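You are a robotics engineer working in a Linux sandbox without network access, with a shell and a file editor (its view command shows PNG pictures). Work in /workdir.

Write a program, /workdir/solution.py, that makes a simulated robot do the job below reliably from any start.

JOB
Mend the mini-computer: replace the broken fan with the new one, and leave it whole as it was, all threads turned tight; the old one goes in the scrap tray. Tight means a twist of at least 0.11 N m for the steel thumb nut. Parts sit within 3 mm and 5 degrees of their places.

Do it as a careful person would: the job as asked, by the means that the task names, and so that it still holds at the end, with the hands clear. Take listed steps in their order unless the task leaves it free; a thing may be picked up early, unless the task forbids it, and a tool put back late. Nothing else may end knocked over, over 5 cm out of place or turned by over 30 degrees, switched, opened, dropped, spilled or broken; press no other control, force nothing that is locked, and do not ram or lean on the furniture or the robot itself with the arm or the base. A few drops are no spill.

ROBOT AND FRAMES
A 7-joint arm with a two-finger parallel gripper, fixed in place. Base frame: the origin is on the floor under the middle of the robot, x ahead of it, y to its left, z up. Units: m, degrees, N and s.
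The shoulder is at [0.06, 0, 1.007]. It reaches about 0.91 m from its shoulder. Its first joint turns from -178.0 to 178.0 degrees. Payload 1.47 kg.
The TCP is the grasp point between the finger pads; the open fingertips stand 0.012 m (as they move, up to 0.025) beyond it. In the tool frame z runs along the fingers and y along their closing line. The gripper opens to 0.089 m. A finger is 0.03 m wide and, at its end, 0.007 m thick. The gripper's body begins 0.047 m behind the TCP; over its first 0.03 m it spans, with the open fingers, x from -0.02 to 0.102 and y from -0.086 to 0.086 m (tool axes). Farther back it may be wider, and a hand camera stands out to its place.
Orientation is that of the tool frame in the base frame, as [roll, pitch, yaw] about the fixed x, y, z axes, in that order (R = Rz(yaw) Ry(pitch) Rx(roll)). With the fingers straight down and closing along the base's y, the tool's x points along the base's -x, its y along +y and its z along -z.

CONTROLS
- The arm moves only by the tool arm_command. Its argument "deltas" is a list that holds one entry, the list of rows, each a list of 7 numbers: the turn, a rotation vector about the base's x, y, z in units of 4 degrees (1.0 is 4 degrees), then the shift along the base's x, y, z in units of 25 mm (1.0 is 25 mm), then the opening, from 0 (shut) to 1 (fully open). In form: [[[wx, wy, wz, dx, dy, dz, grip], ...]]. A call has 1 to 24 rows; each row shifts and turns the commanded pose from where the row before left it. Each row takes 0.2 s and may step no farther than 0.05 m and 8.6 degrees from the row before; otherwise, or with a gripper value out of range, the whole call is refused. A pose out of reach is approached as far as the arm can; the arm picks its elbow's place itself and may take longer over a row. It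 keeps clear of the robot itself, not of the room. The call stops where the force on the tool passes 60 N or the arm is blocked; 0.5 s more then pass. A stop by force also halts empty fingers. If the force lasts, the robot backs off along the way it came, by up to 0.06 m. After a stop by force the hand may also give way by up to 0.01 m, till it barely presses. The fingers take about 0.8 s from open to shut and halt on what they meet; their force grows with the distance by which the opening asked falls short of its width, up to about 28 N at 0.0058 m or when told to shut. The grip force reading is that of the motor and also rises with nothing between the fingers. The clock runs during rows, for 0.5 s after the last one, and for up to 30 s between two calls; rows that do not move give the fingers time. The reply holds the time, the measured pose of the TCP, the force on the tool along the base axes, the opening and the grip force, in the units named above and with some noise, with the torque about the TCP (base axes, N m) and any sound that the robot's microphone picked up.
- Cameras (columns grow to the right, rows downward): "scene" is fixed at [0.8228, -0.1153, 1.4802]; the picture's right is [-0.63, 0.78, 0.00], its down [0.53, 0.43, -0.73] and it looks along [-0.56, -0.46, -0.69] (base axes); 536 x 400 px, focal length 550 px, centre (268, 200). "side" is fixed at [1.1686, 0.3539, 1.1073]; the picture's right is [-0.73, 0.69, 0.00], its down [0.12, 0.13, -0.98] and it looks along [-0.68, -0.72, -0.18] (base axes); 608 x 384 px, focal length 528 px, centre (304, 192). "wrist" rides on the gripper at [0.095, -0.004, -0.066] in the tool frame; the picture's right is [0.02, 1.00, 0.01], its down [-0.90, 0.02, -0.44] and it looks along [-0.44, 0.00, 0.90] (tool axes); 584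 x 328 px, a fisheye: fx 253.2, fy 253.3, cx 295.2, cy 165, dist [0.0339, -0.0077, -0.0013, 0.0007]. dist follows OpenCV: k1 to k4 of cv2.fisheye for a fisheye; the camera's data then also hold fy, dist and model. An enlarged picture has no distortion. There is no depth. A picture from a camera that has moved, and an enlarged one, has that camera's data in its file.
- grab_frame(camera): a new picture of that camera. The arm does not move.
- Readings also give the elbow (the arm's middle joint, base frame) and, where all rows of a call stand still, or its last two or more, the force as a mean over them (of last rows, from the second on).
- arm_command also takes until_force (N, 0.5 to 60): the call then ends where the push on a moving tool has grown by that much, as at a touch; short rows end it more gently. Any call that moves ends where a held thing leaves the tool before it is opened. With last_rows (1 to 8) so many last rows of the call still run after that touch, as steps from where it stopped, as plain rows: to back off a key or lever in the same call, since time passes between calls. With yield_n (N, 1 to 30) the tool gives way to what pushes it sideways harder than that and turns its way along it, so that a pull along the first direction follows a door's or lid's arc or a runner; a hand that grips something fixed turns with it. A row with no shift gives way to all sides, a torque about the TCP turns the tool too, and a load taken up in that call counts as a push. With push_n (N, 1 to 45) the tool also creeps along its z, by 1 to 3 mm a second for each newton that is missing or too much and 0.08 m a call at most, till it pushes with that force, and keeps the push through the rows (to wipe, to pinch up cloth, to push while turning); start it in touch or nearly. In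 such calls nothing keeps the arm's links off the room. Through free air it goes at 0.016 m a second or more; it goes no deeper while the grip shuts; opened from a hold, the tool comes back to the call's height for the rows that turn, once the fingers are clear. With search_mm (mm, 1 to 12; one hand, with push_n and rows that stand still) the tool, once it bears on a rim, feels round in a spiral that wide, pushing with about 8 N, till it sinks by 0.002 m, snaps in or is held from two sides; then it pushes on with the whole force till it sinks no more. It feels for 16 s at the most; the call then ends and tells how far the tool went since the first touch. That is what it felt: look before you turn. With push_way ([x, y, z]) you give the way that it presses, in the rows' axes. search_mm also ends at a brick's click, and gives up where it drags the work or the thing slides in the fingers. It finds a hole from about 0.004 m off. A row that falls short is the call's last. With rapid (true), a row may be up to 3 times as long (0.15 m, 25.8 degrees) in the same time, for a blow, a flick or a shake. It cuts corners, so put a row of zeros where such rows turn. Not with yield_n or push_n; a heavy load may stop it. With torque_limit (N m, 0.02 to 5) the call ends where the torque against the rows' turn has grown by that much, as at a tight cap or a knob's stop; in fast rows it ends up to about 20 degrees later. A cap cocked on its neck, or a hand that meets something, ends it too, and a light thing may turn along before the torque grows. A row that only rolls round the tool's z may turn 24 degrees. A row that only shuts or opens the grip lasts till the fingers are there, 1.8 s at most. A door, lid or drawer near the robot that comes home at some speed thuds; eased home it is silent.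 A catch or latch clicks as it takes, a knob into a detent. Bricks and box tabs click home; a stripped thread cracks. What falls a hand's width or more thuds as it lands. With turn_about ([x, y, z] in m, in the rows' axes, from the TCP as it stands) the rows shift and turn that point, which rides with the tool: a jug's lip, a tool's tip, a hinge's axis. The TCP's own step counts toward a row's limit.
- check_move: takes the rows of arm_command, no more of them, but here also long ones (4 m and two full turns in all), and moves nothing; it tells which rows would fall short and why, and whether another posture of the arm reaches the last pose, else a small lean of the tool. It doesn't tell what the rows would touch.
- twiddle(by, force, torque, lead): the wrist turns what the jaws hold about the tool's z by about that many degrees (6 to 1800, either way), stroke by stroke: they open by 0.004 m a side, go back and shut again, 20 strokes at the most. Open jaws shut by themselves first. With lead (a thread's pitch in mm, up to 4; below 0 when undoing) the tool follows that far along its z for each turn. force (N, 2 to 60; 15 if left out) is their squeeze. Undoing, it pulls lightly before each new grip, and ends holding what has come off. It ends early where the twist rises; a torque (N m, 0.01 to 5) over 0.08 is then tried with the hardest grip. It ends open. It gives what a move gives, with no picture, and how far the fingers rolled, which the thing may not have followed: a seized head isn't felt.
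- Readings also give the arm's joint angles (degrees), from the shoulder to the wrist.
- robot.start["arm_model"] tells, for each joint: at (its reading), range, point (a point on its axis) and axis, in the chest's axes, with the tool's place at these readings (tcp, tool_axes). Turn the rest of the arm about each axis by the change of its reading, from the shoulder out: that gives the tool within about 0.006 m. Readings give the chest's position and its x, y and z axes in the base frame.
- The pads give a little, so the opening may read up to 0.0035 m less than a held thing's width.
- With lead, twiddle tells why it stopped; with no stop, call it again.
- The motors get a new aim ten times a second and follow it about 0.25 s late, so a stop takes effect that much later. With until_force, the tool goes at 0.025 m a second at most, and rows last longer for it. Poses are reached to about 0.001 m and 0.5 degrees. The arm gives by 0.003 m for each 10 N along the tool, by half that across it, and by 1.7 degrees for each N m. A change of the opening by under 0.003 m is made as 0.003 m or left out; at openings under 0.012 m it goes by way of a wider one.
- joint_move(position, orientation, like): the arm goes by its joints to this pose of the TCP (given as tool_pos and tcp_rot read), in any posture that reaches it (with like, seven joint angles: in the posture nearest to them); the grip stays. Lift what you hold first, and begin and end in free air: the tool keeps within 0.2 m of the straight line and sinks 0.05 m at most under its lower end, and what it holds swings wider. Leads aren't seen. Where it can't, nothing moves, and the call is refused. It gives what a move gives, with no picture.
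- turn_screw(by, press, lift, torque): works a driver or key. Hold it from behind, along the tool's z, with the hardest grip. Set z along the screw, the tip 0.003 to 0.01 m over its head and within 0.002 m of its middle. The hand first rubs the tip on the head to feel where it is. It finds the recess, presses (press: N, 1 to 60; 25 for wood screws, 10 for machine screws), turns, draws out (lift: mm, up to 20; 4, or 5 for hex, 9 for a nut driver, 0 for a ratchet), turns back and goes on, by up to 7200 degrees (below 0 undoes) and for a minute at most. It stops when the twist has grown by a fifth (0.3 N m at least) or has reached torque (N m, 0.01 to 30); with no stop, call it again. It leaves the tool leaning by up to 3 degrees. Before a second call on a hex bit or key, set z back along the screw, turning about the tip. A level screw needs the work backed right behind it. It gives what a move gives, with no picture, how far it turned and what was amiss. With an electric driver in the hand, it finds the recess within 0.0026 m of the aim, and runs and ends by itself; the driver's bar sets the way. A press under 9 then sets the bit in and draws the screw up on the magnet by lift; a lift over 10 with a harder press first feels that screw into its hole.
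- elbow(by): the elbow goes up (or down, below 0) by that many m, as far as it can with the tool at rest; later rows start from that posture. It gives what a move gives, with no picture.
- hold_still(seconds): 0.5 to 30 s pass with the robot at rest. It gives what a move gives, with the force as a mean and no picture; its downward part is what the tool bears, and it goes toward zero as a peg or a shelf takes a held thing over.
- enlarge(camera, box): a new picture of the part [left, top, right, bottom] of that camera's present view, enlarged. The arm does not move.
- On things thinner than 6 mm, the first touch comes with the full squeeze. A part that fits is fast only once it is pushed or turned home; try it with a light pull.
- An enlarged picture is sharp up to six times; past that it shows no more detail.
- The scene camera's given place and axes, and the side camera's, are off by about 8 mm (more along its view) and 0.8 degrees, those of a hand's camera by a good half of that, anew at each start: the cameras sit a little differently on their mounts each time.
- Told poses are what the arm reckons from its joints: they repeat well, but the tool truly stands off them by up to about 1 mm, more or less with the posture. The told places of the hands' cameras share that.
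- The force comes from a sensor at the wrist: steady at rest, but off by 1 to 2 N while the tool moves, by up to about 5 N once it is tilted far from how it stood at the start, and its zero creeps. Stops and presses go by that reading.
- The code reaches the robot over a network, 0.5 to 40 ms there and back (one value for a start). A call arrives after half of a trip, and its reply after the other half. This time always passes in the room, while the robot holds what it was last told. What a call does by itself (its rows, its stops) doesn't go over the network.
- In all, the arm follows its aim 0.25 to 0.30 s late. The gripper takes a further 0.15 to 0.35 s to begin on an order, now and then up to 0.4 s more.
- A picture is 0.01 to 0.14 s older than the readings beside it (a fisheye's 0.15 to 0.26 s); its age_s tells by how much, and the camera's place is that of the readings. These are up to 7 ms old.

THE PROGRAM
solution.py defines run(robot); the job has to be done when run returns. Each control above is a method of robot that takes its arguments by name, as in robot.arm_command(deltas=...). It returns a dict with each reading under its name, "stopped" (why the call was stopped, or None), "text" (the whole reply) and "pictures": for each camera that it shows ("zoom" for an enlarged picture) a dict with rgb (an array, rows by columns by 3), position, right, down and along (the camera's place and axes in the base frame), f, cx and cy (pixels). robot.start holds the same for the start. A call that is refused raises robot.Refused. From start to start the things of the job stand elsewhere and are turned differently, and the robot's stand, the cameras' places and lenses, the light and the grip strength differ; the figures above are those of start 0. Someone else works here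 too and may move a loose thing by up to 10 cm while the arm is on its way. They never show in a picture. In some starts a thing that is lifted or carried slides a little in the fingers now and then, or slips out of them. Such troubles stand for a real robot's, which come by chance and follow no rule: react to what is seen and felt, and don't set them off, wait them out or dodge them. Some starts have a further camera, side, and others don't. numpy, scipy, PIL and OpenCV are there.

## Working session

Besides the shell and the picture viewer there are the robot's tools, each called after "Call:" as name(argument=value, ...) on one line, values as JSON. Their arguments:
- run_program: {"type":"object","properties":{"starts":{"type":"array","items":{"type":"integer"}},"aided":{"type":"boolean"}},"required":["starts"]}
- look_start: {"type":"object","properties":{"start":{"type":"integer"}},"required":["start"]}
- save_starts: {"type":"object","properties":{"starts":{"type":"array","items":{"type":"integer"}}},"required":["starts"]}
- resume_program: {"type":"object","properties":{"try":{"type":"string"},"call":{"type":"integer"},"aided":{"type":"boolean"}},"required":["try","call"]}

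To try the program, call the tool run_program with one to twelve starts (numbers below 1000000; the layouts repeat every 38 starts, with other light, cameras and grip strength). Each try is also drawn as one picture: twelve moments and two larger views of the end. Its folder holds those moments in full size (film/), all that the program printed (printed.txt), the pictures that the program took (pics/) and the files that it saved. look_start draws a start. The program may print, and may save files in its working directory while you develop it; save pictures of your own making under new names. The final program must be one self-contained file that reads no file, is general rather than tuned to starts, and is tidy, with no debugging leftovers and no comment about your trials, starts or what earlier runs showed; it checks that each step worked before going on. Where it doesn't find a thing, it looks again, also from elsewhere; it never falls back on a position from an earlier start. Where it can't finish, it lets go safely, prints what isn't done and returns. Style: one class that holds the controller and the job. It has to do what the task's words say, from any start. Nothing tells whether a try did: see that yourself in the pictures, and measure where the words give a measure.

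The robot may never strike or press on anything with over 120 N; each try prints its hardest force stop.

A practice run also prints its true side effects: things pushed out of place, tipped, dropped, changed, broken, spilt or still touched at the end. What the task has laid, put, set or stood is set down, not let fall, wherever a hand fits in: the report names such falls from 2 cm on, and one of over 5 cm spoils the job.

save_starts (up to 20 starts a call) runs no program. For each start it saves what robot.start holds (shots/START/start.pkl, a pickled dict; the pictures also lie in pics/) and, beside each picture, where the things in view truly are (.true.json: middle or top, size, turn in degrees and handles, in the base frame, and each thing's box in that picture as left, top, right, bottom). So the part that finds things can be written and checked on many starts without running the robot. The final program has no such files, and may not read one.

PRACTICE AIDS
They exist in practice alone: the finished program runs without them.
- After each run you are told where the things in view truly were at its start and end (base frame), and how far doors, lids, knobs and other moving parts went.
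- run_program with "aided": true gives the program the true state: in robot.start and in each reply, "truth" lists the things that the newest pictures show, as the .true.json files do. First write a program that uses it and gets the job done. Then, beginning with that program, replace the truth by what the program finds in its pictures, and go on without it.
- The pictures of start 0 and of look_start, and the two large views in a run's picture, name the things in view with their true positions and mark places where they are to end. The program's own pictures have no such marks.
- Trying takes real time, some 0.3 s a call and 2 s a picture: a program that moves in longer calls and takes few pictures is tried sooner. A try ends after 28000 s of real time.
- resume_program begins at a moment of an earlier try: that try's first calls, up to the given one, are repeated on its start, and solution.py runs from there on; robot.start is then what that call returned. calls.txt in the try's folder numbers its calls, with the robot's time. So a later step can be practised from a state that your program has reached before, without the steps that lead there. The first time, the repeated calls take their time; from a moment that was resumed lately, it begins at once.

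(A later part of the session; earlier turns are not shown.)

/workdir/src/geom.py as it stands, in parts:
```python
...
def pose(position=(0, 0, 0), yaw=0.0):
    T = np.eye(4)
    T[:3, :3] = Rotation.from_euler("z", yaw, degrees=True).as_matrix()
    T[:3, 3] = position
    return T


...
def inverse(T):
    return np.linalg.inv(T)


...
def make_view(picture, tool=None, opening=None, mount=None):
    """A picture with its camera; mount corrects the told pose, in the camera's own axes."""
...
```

```bash
cd /workdir && ls && cat src/geom.py && cat src/scene0.py
```

```text
dev
pics
runs
shots
solution.py
src
start0
v
"""Replaces the fan of a mini-computer: nuts, cover, clamp and fan come off and go back on."""
import re
from types import SimpleNamespace

import cv2
import numpy as np
from scipy import ndimage
from scipy.spatial.transform import Rotation

FULL_OPENING = 0.089
REACH = 0.700           # from the shoulder, in plan, with the fingers straight down
UP = np.array([0.0, 0.0, 1.0])


# ---------------------------------------------------------------- poses (4 x 4 matrices)

def pose(position=(0, 0, 0), yaw=0.0):
    T = np.eye(4)
    T[:3, :3] = Rotation.from_euler("z", yaw, degrees=True).as_matrix()
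    T[:3, 3] = position
    return T


def twist(vector):
    """The pose for a shift (m) and a rotation vector (rad)."""
    T = np.eye(4)
    T[:3, :3] = cv2.Rodrigues(np.array(vector[3:6], float))[0]
    T[:3, 3] = vector[:3]
    return T


def turned(axis, degrees):
    return twist([0, 0, 0, *(np.radians(degrees) * np.asarray(axis, float))])


def hand_pose(position, yaw):
    """Fingers straight down, the camera's side towards yaw."""
    return pose(position, yaw) @ np.diag([1.0, -1.0, -1.0, 1.0])


def shifted(T, shift):
    T = T.copy()
    T[:3, 3] += shift
    return T


def at_height(T, z):
    return shifted(T, UP * (z - T[2, 3]))


def apply(T, points):
    return np.asarray(points, float) @ T[:3, :3].T + T[:3, 3]


def inverse(T):
    return np.linalg.inv(T)


def yaw_of(T):
    return np.degrees(np.arctan2(T[1, 0], T[0, 0]))


def tilt_of(T):
    return np.degrees(np.arccos(np.clip(T[2, 2], -1, 1)))


def wrap(angle, period=360.0):
    return (angle + period / 2) % period - period / 2


def heading(yaw):
    return np.array([np.cos(np.radians(yaw)), np.sin(np.radians(yaw)), 0.0])


def box_corners(half_x, half_y, heights):
    return np.array([[i * half_x, j * half_y, z] for z in heights
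                     for i, j in ((1, 1), (-1, 1), (-1, -1), (1, -1))])


def tip_length(opening):
    """How far the fingertips stand beyond the TCP: they swing on 55 mm links."""
    across = 0.0355 - (FULL_OPENING - opening) / 2
    return np.sqrt(0.055 ** 2 - across ** 2) - 0.030


# ---------------------------------------------------------------- cameras

def make_view(picture, tool=None, opening=None, mount=None):
    """A picture with its camera; mount corrects the told pose, in the camera's own axes."""
    told = pose(picture["position"])
    axes = np.array([picture["right"], picture["down"], picture["along"]], float).T
    told[:3, :3] = Rotation.from_matrix(axes).as_matrix()
    return SimpleNamespace(
        rgb=np.ascontiguousarray(picture["rgb"], np.uint8), told=told, tool=tool, opening=opening,
        T=told if mount is None else told @ mount, smooth={},
        f=np.array([picture["f"], picture.get("fy", picture["f"])], float),
        centre=np.array([picture["cx"], picture["cy"]], float) - 0.5,
        dist=picture["dist"] if picture.get("model") == "fisheye" else None)


def project(view, points, T=None):
    T = view.T if T is None else T
    q = (np.asarray(points, float) - T[:3, 3]) @ T[:3, :3]
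    if view.dist is None:
        return q[..., :2] / np.maximum(q[..., 2:], 1e-4) * view.f + view.centre
    radius = np.maximum(np.linalg.norm(q[..., :2], axis=-1, keepdims=True), 1e-9)
    angle = np.arctan2(radius, q[..., 2:])
    bent = angle * np.polyval([*view.dist[::-1], 1.0], angle ** 2)
    return q[..., :2] / radius * bent * view.f + view.centre


def on_plane(view, pixel, z):
    """Where the ray through a pixel of an undistorted picture meets the height z."""
    ray = view.T[:3, :3] @ np.append((np.asarray(pixel) - view.centre) / view.f, 1.0)
    return view.T[:3, 3] + ray * (z - view.T[2, 3]) / ray[2]


# ---------------------------------------------------------------- colours

def chroma(rgb):
    """Two colour coordinates that light and shade leave alone: green over red, blue over green."""
    log = np.log(rgb.astype(np.float32) + 8.0)
    return np.stack([log[..., 1] - log[..., 0], log[..., 2] - log[..., 1]], axis=-1)


def largest(mask):
    count, labels, stats, _ = cv2.connectedComponentsWithStats(mask.astype(np.uint8))
    return labels == 1 + np.argmax(stats[1:, 4]) if count > 1 else mask > 0


def mat_colour(rgb):
    """The colour of the green work mat: that of the largest green patch."""
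    rgb = cv2.GaussianBlur(rgb, (0, 0), 1.5)
    c = chroma(rgb)
    green = (c[..., 0] > 0.14) & (c[..., 1] < 0.12) & (c[..., 0] - c[..., 1] > 0.2)
    patch = largest(ndimage.binary_opening(green, iterations=3))
    return np.median(rgb[patch], axis=0) if patch.sum() > 500 else None


def mat_mask(rgb, colour):
    own = chroma(colour)
    return np.linalg.norm(chroma(rgb) - own, axis=-1) < 0.45 * np.linalg.norm(own)


def dark_spot(view):
    """The pixel in the middle of the biggest dark thing on the mat."""
    colour = mat_colour(view.rgb)
    if colour is None:
        return None
    rgb = cv2.GaussianBlur(view.rgb, (0, 0), 1.0)
    mat = mat_mask(rgb, colour)
    outline = cv2.findNonZero(largest(ndimage.binary_opening(mat, iterations=2)).astype(np.uint8))
    inside = cv2.fillConvexPoly(np.zeros(mat.shape, np.uint8), cv2.convexHull(outline), 1) > 0
    dark = inside & ~mat & (rgb.max(axis=2) < 0.95 * colour.max())
    dark = ndimage.binary_fill_holes(ndimage.binary_opening(dark, iterations=2))
    depth = ndimage.distance_transform_edt(dark)
    return np.unravel_index(np.argmax(depth), depth.shape)[::-1] if depth.max() > 10 else None
```

```bash
cd /workdir && sed -n '/^class C/,$p' solution.py; ls runs; ls runs/012_start0 runs/012_start0/pics; cat dev/mont.py; cat dev/base.py
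```

```text
class C:
    def __init__(s,robot):
        s.robot=robot; s.now=robot.start; s.meta=[]; s.w=FULL_OPENING; s.sh=np.array([0.06,0,1.007])
    @property
    def tool(s):
        T=pose(s.now['tool_pos']); T[:3,:3]=Rotation.from_euler('xyz',s.now['tcp_rot'],degrees=True).as_matrix(); return T
    def az(s,p): return np.degrees(np.arctan2(p[1]-s.sh[1],p[0]-s.sh[0]))
    def jm(s,T):
        a=s.az(T[:3,3])
        s.now=s.robot.joint_move(position=T[:3,3].tolist(),orientation=Rotation.from_matrix(T[:3,:3]).as_euler('xyz',degrees=True).tolist(),like=[float(a),25,0,90,0,65,float(wrap(a-yaw_of(T)))]); s.aim=T
        print('jm',s.now['t'],s.now['joint angles'],s.now['stopped'])
        s.move(T)
    def move(s,T,step=0.04,hold=2,**kw):
        d=T[:3,3]-s.aim[:3,3]; w=Rotation.from_matrix(T[:3,:3]@s.aim[:3,:3].T).as_rotvec(degrees=True)
        n=int(max(1,np.ceil(np.linalg.norm(d)/step),np.ceil(np.linalg.norm(w)/8)))
        rows=[[*map(float,w/n/4),*map(float,d/n/0.025),s.w/FULL_OPENING]]*n+[[0]*6+[s.w/FULL_OPENING]]*hold
        for i in range(0,len(rows),24):
            s.now=s.robot.arm_command(deltas=[rows[i:i+24]],**kw)
            if s.now['stopped']: break
        s.aim=T
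        if s.now['stopped'] or 'out of reach' in s.now['text']:
            print(s.now['text'].split('\n')[-2:]); s.aim=s.tool
    def clamp(s,T,r=0.66):
        d=T[:3,3]-s.sh; d[2]=0; n=np.linalg.norm(d)
        return shifted(T,-d/n*max(0,n-r))
    def pic(s,tag,pts=None,cam='wrist'):
        if pts is None: rep=s.robot.grab_frame(camera=cam); pc=rep['pictures'][cam]
        else:
            px=project(s.wide,pts,s.tool@s.mount); lo=np.clip(px.min(0)-6,0,[583,327]); hi=np.clip(px.max(0)+6,0,[584,328])
            rep=s.robot.enlarge(camera=cam,box=[int(x) for x in (*lo,*hi)]); pc=rep['pictures']['zoom']
        s.meta.append(dict(tag=tag,tool=s.tool,w=s.now['grip_width'],truth=rep.get('truth'),q=s.now['joint angles'])); pickle.dump(s.meta,open('meta.pkl','wb'))
        return rep
    def eye(s,p,yaw,h,tilt=0):
        T=hand_pose(p+UP*(h-0.066)+heading(yaw)*(0.38*h-0.095),yaw)
        return s.clamp(pose(p)@turned(heading(s.az(p)),tilt)@pose(-p)@T)
def run(robot):
    c=C(robot); c.wide=make_view(robot.start['pictures']['wrist']); c.mount=inverse(c.tool)@c.wide.told
    v=make_view(robot.start['pictures']['scene']); z=c.tool[2,3]
    g=on_plane(v,dark_spot(v),z-0.27); a=c.az(g); r=min(0.54,np.linalg.norm((g-c.sh)[:2])-0.09)
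    T={}
    for k,da in enumerate((12,-18)):
        P=c.sh+heading(a+da)*r; P[2]=z+0.03
        (c.move if k else c.jm)(hand_pose(P,a+da))
        for t in c.pic('over')['truth']: T[t['name']]=t
    for t in robot.start['truth']: T.setdefault(t['name'],t)
    cv=T['vented cover']; sz=cv['size'][2]/0.024; p=np.array([*cv['centre'][:2],cv['foot_top_z'][0]+0.003]); a=c.az(p)
    K=pose(p,cv['yaw']-180); pts=apply(K,box_corners(cv['size'][0]/2+0.008,cv['size'][1]/2+0.008,[-0.06,0.02]))
    for yaw,h,tilt in((-75,0.19,0),(0,0.23,-20),(0,0.23,20),(75,0.19,0),(120,0.15,0)):
        c.move(c.eye(p,a+yaw,h,tilt)); c.pic('cal',pts)
    q=apply(K,[0,cv['size'][1]*0.42,0]); y=yaw_of(K); c.w=0
    c.move(hand_pose(q+UP*0.05,y),hold=6); c.pic('shut',apply(c.tool,box_corners(0.02,0.03,[-0.01,0.03])))
    c.move(hand_pose(q+UP*0.031,y))
    c.move(hand_pose(q+UP*0.019,y),step=0.0006,hold=0,until_force=3); print('touch',c.now['tool_pos'],c.now['contact_force'],p); c.meta[-1]['touch']=c.now['tool_pos']
    c.move(hand_pose(q+UP*0.09,y)); c.w=FULL_OPENING
    f=T['new fan']; fp=np.array(f['centre']); 
    c.move(c.eye(fp,c.az(fp)+30,0.2),hold=4); c.pic('fan',fp+box_corners(0.06,0.06,[0]))
003_start0
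004_start0
005_start0
006_start0
007_start0
008_start0
009_start0
010_start38
011_start0
012_start0
012_start1
012_start15
012_start17
012_start2
012_start20
012_start29
012_start3
012_start31
012_start32
012_start34
012_start9
runs/012_start0:
calls.txt
film
film.png
meta.pkl
pics
printed.txt
solution.py

runs/012_start0/pics:
000_scene.json
000_scene.png
000_side.json
000_side.png
000_wrist.json
000_wrist.png
003_wrist.json
003_wrist.png
006_wrist.json
006_wrist.png
008_zoom.json
008_zoom.png
011_zoom.json
011_zoom.png
013_zoom.json
013_zoom.png
016_zoom.json
016_zoom.png
018_zoom.json
018_zoom.png
021_zoom.json
021_zoom.png
027_zoom.json
027_zoom.png
import sys, cv2, numpy as np
# mont.py out cols width files...
out,cols,w=sys.argv[1],int(sys.argv[2]),int(sys.argv[3])
ims=[]
for f in sys.argv[4:]:
    im=cv2.imread(f); im=cv2.resize(im,(w,int(im.shape[0]*w/im.shape[1])),interpolation=cv2.INTER_CUBIC if w>im.shape[1] else cv2.INTER_AREA)
    cv2.putText(im,'/'.join(f.split('/')[-3::2])[-34:],(3,14),0,0.5,(0,255,255),1); ims.append(im)
rows=[]
for i in range(0,len(ims),cols):
    r=ims[i:i+cols]; h=max(x.shape[0] for x in r)
    r=[np.pad(x,((0,h-x.shape[0]),(0,0),(0,0))) for x in r]
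    while len(r)<cols: r.append(r[0]*0)
    rows.append(np.hstack(r))
cv2.imwrite(out,np.vstack(rows))
import numpy as np, cv2, pickle, time
from scipy.spatial.transform import Rotation as Rot

def down(yaw):
    """fingers down; yaw = direction of the tool's x"""
    return Rot.from_euler('xyz',[180,0,yaw],degrees=True).as_matrix()

class B:
    def __init__(s, robot):
        s.r=robot; s.last=robot.start; s.g=min(1,robot.start['grip_width']/0.089); s.n=0
    @property
    def p(s): return np.array(s.last['tool_pos'])
    @property
    def R(s): return Rot.from_euler('xyz',s.last['tcp_rot'],degrees=True).as_matrix()
    def note(s,tag,rep):
        if 'tool_pos' in rep: s.last=rep
        t=rep['text']
        t=' | '.join(l for l in t.split('\n') if not l.startswith(('chest','elbow','truth')))
        print(tag,':',t, 'PICS',list(rep.get('pictures',{})))
        return rep
    def move(s,p=None,R=None,g=None,step=0.03,rstep=7,hold=0,**kw):
        p=s.p if p is None else np.array(p,float)
        R=s.R if R is None else R
        if g is not None: s.g=g
        d=p-s.p; w=np.degrees(Rot.from_matrix(R@s.R.T).as_rotvec())
        n=int(max(1,np.ceil(np.linalg.norm(d)/step),np.ceil(np.linalg.norm(w)/rstep)))
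        rows=[[*(w/n/4),*(d/n/0.025),s.g]]*n+[[0]*6+[s.g]]*hold
        rows=[[float(x) for x in r] for r in rows]
        for i in range(0,len(rows),24):
            rep=s.note('move',s.r.arm_command(deltas=[rows[i:i+24]],**kw))
            if rep['stopped']: break
        return rep
    def fine(s,p,R=None,n=3,**kw):
        R=s.R if R is None else R
        s.move(p,R,**kw)
        for i in range(n):
            e=np.array(p)-s.p; w=np.degrees(Rot.from_matrix(R@s.R.T).as_rotvec())
            print('   err',(e*1000).round(1),w.round(2))
            if np.linalg.norm(e)<0.00025: break
            s.move(p,R,hold=1)
    def pic(s,cam='wrist',box=None,tag=''):
        rep=s.r.grab_frame(camera=cam) if box is None else s.r.enlarge(camera=cam,box=[int(b) for b in box])
        pc=rep['pictures'][cam if box is None else 'zoom']
        s.n+=1
        pickle.dump(dict(pic=pc,truth=rep.get('truth'),p=s.p,R=s.R),open(f'pic{s.n:02d}{tag}.pkl','wb'))
        pass
        return rep
    def things(s,rep,name): return [t for t in (rep['truth']['things'] if isinstance(rep['truth'],dict) else rep['truth']) if t['name']==name]
    def show(s,rep):
        for t in [t for t in rep['truth'] if 'plug' not in t['name'] and t['name'] not in ('leaflet','scrap','scrap tray')]: print('    ',t['name'],t.get('centre',t.get('top')),t['size'],t['yaw'],t.get('tilt'),t.get('foot_top_z'),{k:v for k,v in t.items() if k not in('name','centre','top','size','yaw','tilt','foot_top_z')})
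def tip(w): return 0.012+np.sqrt(0.055**2-(0.035465-(0.089-w)/2)**2)-0.042039
```

```bash
cd /workdir && python dev/mont.py v/a.png 3 584 $(for s in 0 1 2 3 9 15; do ls runs/012_start$s/pics/00[3-6]_wrist.png; done) && python dev/mont.py v/b.png 4 440 $(ls runs/012_start1/pics/*zoom.png) runs/012_start1/pics/000_scene.png; cat runs/012_start1/pics/008_zoom.json; cat runs/012_start1/pics/003_wrist.json
```

```text
{"position": [0.4454, -0.5274, 0.9967], "right": [-0.8041, 0.5887, 0.0832], "down": [0.5261, 0.6395, 0.5606], "along": [0.2768, 0.4946, -0.8239], "f": 310.6, "cx": 346.1, "cy": 373.7, "age_s": 0.156}{"position": [0.567, -0.362, 1.1645], "right": [-0.6172, -0.7819, 0.0882], "down": [-0.6169, 0.5504, 0.5626], "along": [-0.4884, 0.2929, -0.822], "f": 269.1, "cx": 287.6, "cy": 167.6, "fy": 269.2, "dist": [0.0453, -0.0108, -0.0033, 0.0014], "model": "fisheye", "age_s": 0.178}
```

View /workdir/v/a.png

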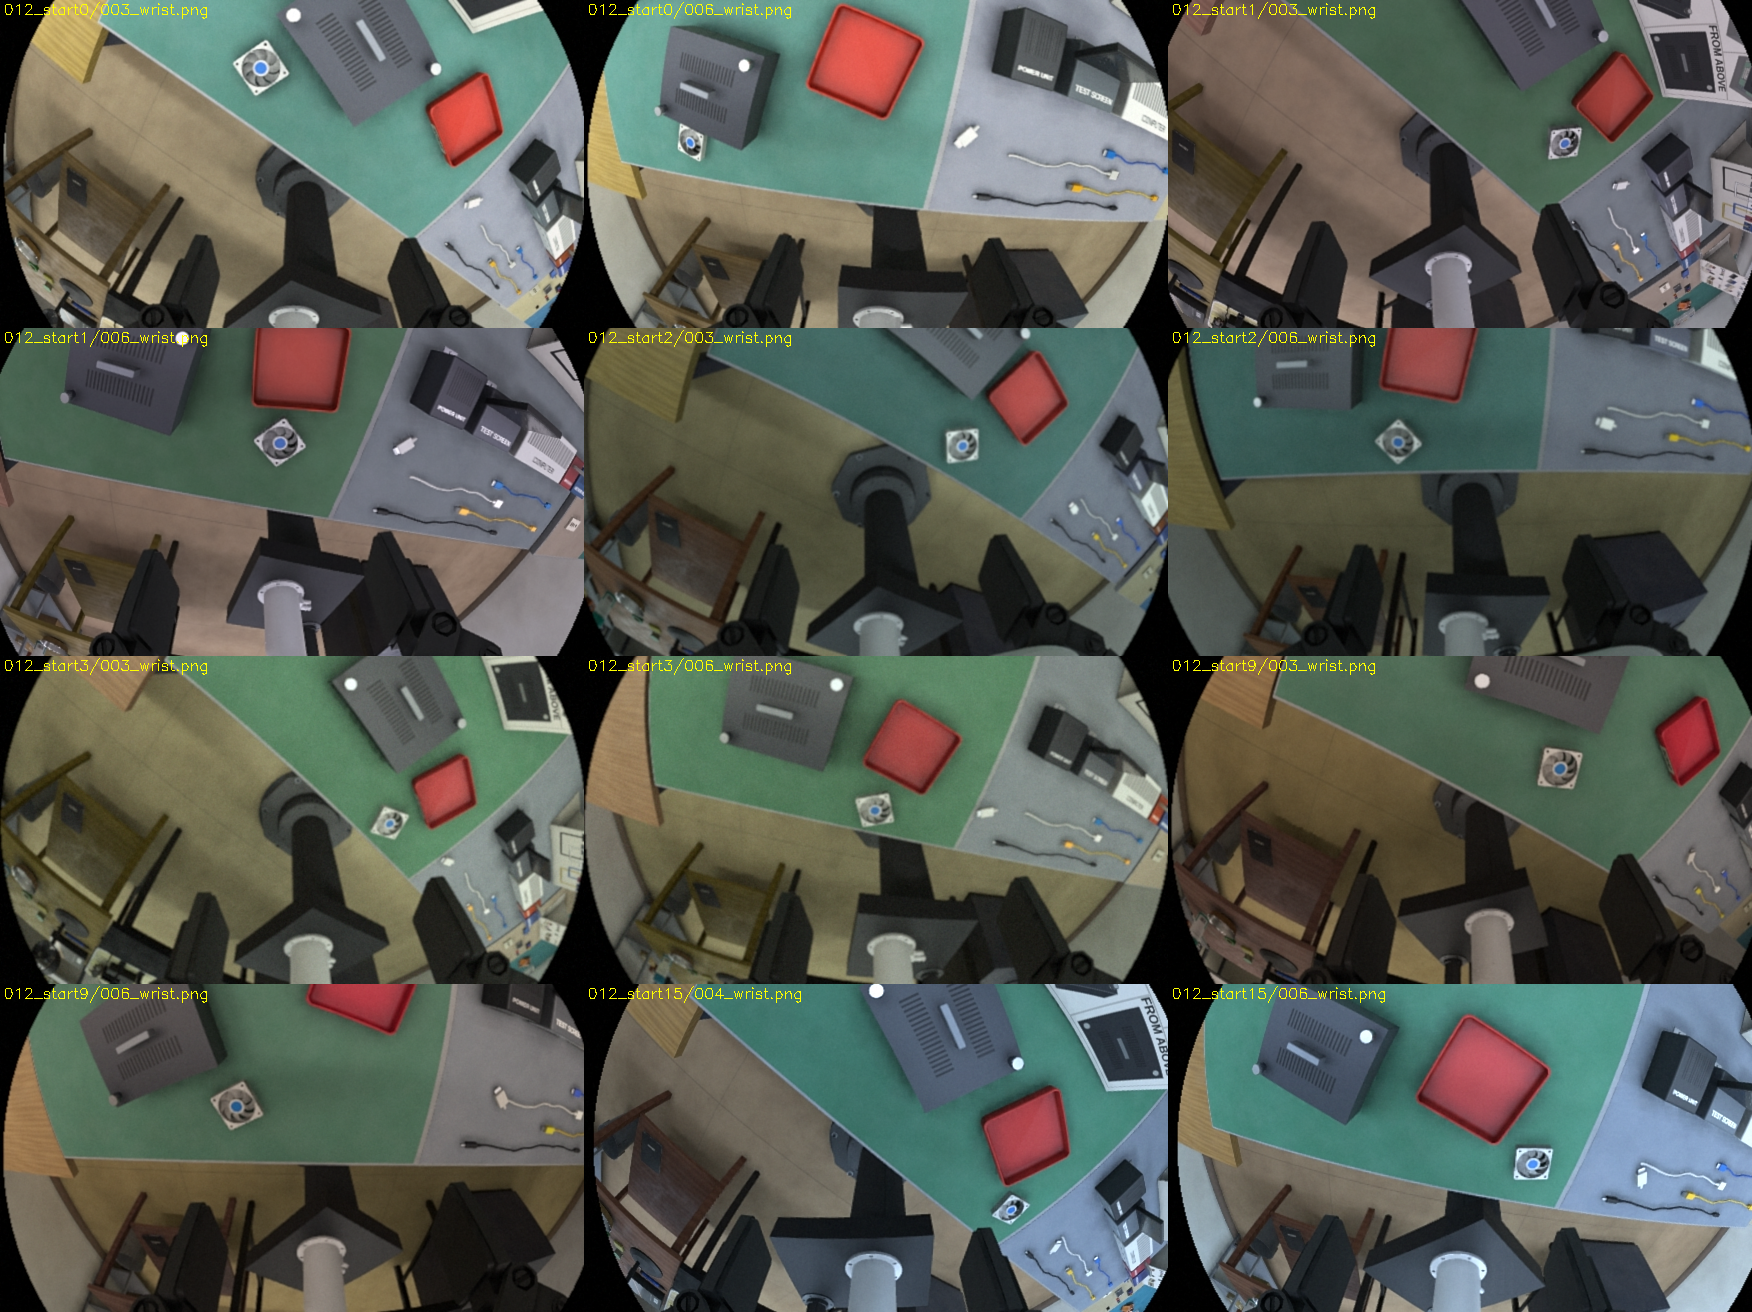

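View /workdir/v/b.png

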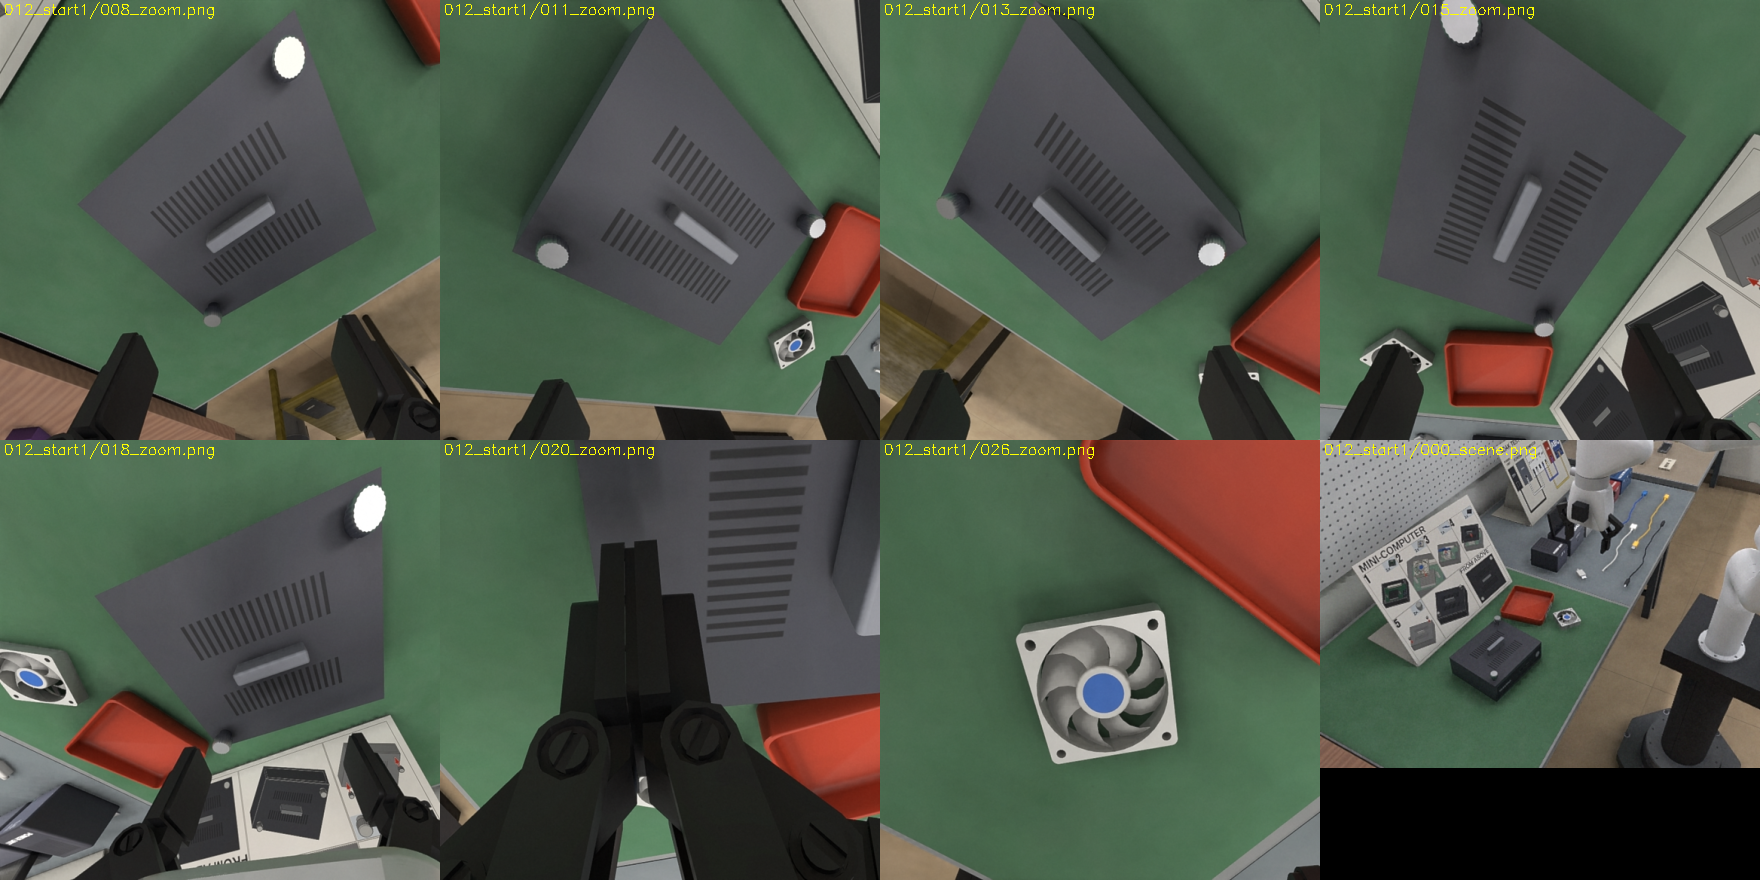

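```bash
cd /workdir && ls runs/004_start0/pics runs/006_start0/pics runs/007_start0/pics runs/008_start0/pics runs/009_start0/pics | grep -v json | tr '\n' ' '; grep -h -i "twiddle" runs/004_start0/calls.txt runs/006_start0/calls.txt runs/008_start0/calls.txt runs/009_start0/calls.txt | cut -c1-200 | sort -u | head -30; grep -h -i "rolled" runs/004_start0/printed.txt runs/006_start0/printed.txt runs/009_start0/printed.txt | cut -c1-520 | head -12
```

```text
runs/004_start0/pics: 000_scene.png 000_side.png 000_wrist.png 002_wrist.png 003_zoom.png 006_wrist.png 007_zoom.png 009_zoom.png 010_zoom.png 012_zoom.png 015_zoom.png 018_zoom.png 020_zoom.png 021_zoom.png  runs/006_start0/pics: 052_wrist.png 060_wrist.png 061_zoom.png 063_wrist.png 064_zoom.png 065_zoom.png 066_zoom.png  runs/007_start0/pics: 074_zoom.png 077_zoom.png 084_zoom.png 089_zoom.png 094_zoom.png 099_zoom.png 106_zoom.png 108_wrist.png 109_zoom.png  runs/008_start0/pics: 110_zoom.png 116_zoom.png 122_zoom.png 126_zoom.png 137_zoom.png 139_zoom.png 142_zoom.png 151_zoom.png 155_zoom.png 157_zoom.png 165_zoom.png 169_zoom.png  runs/009_start0/pics: 157_zoom.png 174_zoom.png 177_zoom.png 180_zoom.png 188_zoom.png 201_zoom.png 204_zoom.png 207_zoom.png 215_zoom.png 12 75.0 s twiddle
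14 124.9 s twiddle
151 538.2 s twiddle
153 595.6 s twiddle
176 688.5 s twiddle
178 752.8 s twiddle
26 207.8 s twiddle
27 283.2 s twiddle
28 300.8 s twiddle
tw : t: 75.0 | tool_pos: [0.4381, -0.5098, 0.8164] | tcp_rot: [-179.6, 0.8, -18.0] | contact_force: [-0.1, -0.1, 0.5] | mean force: [-0.25, -0.04, 0.33] | torque: [0.01, -0.03, 0.01] | grip_width: 0.0228 | finger_force: 0.2 | joint angles: [-54.4, 41.9, 1.3, 81.9, -1.2, 57.1, -34.7] | fingers rolled: -720.0 | strokes: 6 PICS []
['stopped', 'text', 't', 'tool_pos', 'tcp_rot', 'contact_force', 'mean force', 'torque', 'grip_width', 'finger_force', 'joint angles', 'elbow', 'chest position', 'chest axes', 'fingers rolled', 'strokes', 'truth', 'pictures']
tw : t: 124.9 | tool_pos: [0.4377, -0.5088, 0.8229] | tcp_rot: [-179.3, -0.5, 122.0] | contact_force: [-0.4, -0.1, -0.1] | torque: [0.0, -0.06, 0.0] | grip_width: 0.0149 | finger_force: 27.8 | joint angles: [-68.0, 42.7, 20.2, 82.1, -16.7, 58.6, -165.8] | fingers rolled: -680.0 | strokes: 5 | stopped: it has come off its thread and is still held PICS []
['stopped', 'text', 't', 'tool_pos', 'tcp_rot', 'contact_force', 'torque', 'grip_width', 'finger_force', 'joint angles', 'elbow', 'chest position', 'chest axes', 'fingers rolled', 'strokes', 'truth', 'pictures']
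tw : t: 283.2 | tool_pos: [0.2787, -0.568, 0.8161] | tcp_rot: [-179.7, -0.5, 113.2] | contact_force: [-0.1, 0.0, 0.2] | mean force: [0.1, -0.03, 0.22] | torque: [0.0, -0.01, 0.0] | grip_width: 0.0228 | finger_force: 0.1 | joint angles: [-79.9, 37.3, 13.8, 91.1, -10.8, 53.4, -175.5] | fingers rolled: -900.0 | strokes: 6 PICS []
tw : t: 300.8 | tool_pos: [0.2783, -0.5677, 0.8214] | tcp_rot: [-179.7, -0.3, 113.3] | contact_force: [-0.2, 0.0, 0.0] | torque: [0.0, -0.03, 0.0] | grip_width: 0.0151 | finger_force: 28.4 | joint angles: [-79.6, 36.5, 13.3, 91.3, -10.3, 53.6, -175.9] | fingers rolled: -180.0 | strokes: 2 | stopped: it has come off its thread and is still held PICS []
tw : t: 538.2 | tool_pos: [0.4389, -0.5134, 0.8166] | tcp_rot: [179.9, 0.0, 122.3] | contact_force: [0.0, 0.0, -0.2] | mean force: [-0.1, 0.16, -0.37] | torque: [0.0, 0.01, -0.01] | grip_width: 0.0228 | finger_force: 0.0 | joint angles: [-23.1, 51.6, -44.8, 80.1, 38.0, 63.9, 164.0] | fingers rolled: 1210.0 | strokes: 7 PICS []
tw : t: 595.6 | tool_pos: [0.4389, -0.5125, 0.8153] | tcp_rot: [179.9, -0.1, -138.2] | contact_force: [0.0, -0.2, 0.0] | mean force: [0.22, -0.1, -0.15] | torque: [0.04, 0.01, -0.01] | grip_width: 0.0228 | finger_force: 0.0 | joint angles: [-33.6, 45.4, -27.6, 81.5, 22.6, 58.6, 72.2] | fingers rolled: 669.0 | strokes: 6 | stopped: the twist at the wrist rose to the torque asked for PICS []
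tw : t: 688.5 | tool_pos: [0.2824, -0.5672, 0.8145] | tcp_rot: [179.9, 0.5, 102.0] | contact_force: [0.0, -0.2, 0.2] | mean force: [-0.24, 0.18, -0.6] | torque: [0.04, 0.01, -0.01] | grip_width: 0.0235 | finger_force: 0.2 | joint angles: [-30.1, 49.5, -51.6, 90.0, 42.9, 61.3, 164.8] | fingers rolled: 1140.0 | strokes: 7 PICS []
tw : t: 752.8 | tool_pos: [0.2819, -0.5663, 0.8113] | tcp_rot: [179.8, -1.1, -78.5] | contact_force: [-0.1, 0.2, -0.1] | mean force: [0.08, 0.12, 0.17] | torque: [-0.01, -0.01, -0.01] | grip_width: 0.0228 | finger_force: 0.0 | joint angles: [-52.2, 37.6, -20.0, 93.3, 15.2, 50.8, 0.7] | fingers rolled: 713.0 | strokes: 7 | stopped: the twist at the wrist rose to the torque asked for PICS []
```

```bash
cd /workdir && python dev/mont.py v/a.png 4 480 runs/006_start0/pics/06[145]_zoom.png runs/007_start0/pics/{074,077,084,089,094,099,109}_zoom.png runs/008_start0/pics/{116,122}_zoom.png
```

```text
(no output)
```

View /workdir/v/a.png

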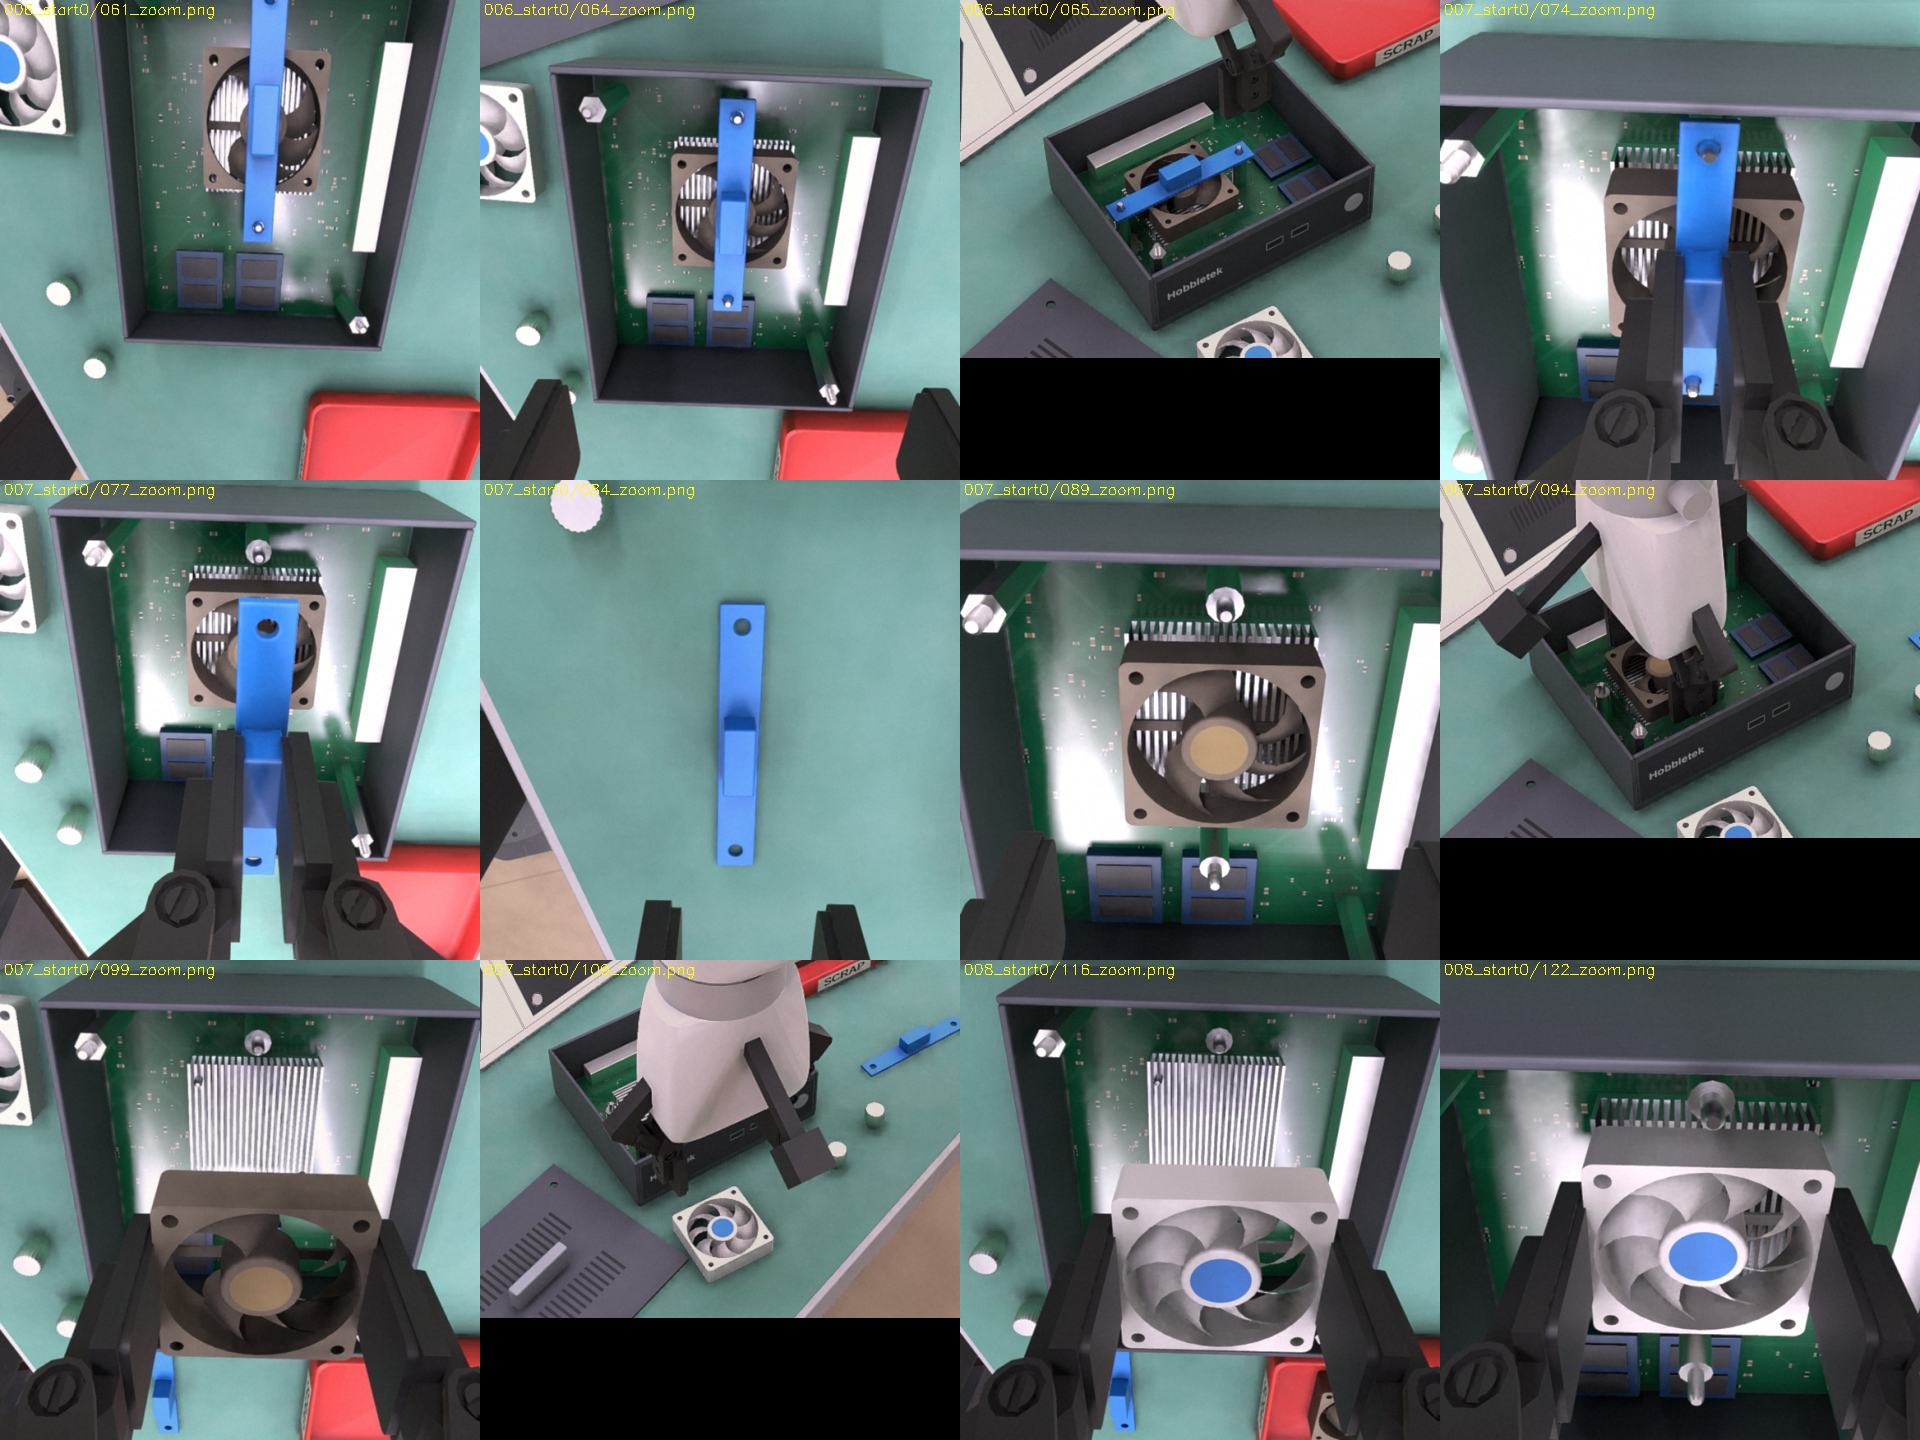

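```bash
cd /workdir && python dev/mont.py v/a.png 4 440 runs/004_start0/pics/{007,009,015,018}_zoom.png runs/008_start0/pics/{157,165}_zoom.png runs/009_start0/pics/{174,177}_zoom.png; python - <<'E'
import pickle,numpy as np,sys
exec(open('src/geom.py').read())
o=[]
for s in range(38):
    st=pickle.load(open(f'shots/{s}/start.pkl','rb'))
    T=pose(st['tool_pos']); T[:3,:3]=Rotation.from_euler('xyz',st['tcp_rot'],degrees=True).as_matrix()
    v=make_view(st['pictures']['wrist']); M=inverse(T)@v.told
    o.append([*M[:3,3],np.degrees(np.arctan2(-M[0,2],M[2,2])),np.degrees(M[1,2]),np.degrees(M[0,0]),v.f[0],*v.rgb.shape[:2]])
o=np.array(o); print(o.min(0).round(3),o.max(0).round(3),o.std(0).round(3),sep='\n')
E
```

```text
[ 8.2000e-02 -8.0000e-03 -6.8000e-02  2.6149e+01 -4.0250e+00 -5.8610e+00
  2.5250e+02  3.2800e+02  5.8400e+02]
[ 9.4000e-02  5.0000e-03 -6.1000e-02  3.5621e+01  3.2580e+00  4.6580e+00
  2.9240e+02  3.2800e+02  5.8400e+02]
[3.000e-03 4.000e-03 2.000e-03 2.855e+00 1.828e+00 2.930e+00 9.575e+00
 0.000e+00 0.000e+00]
```

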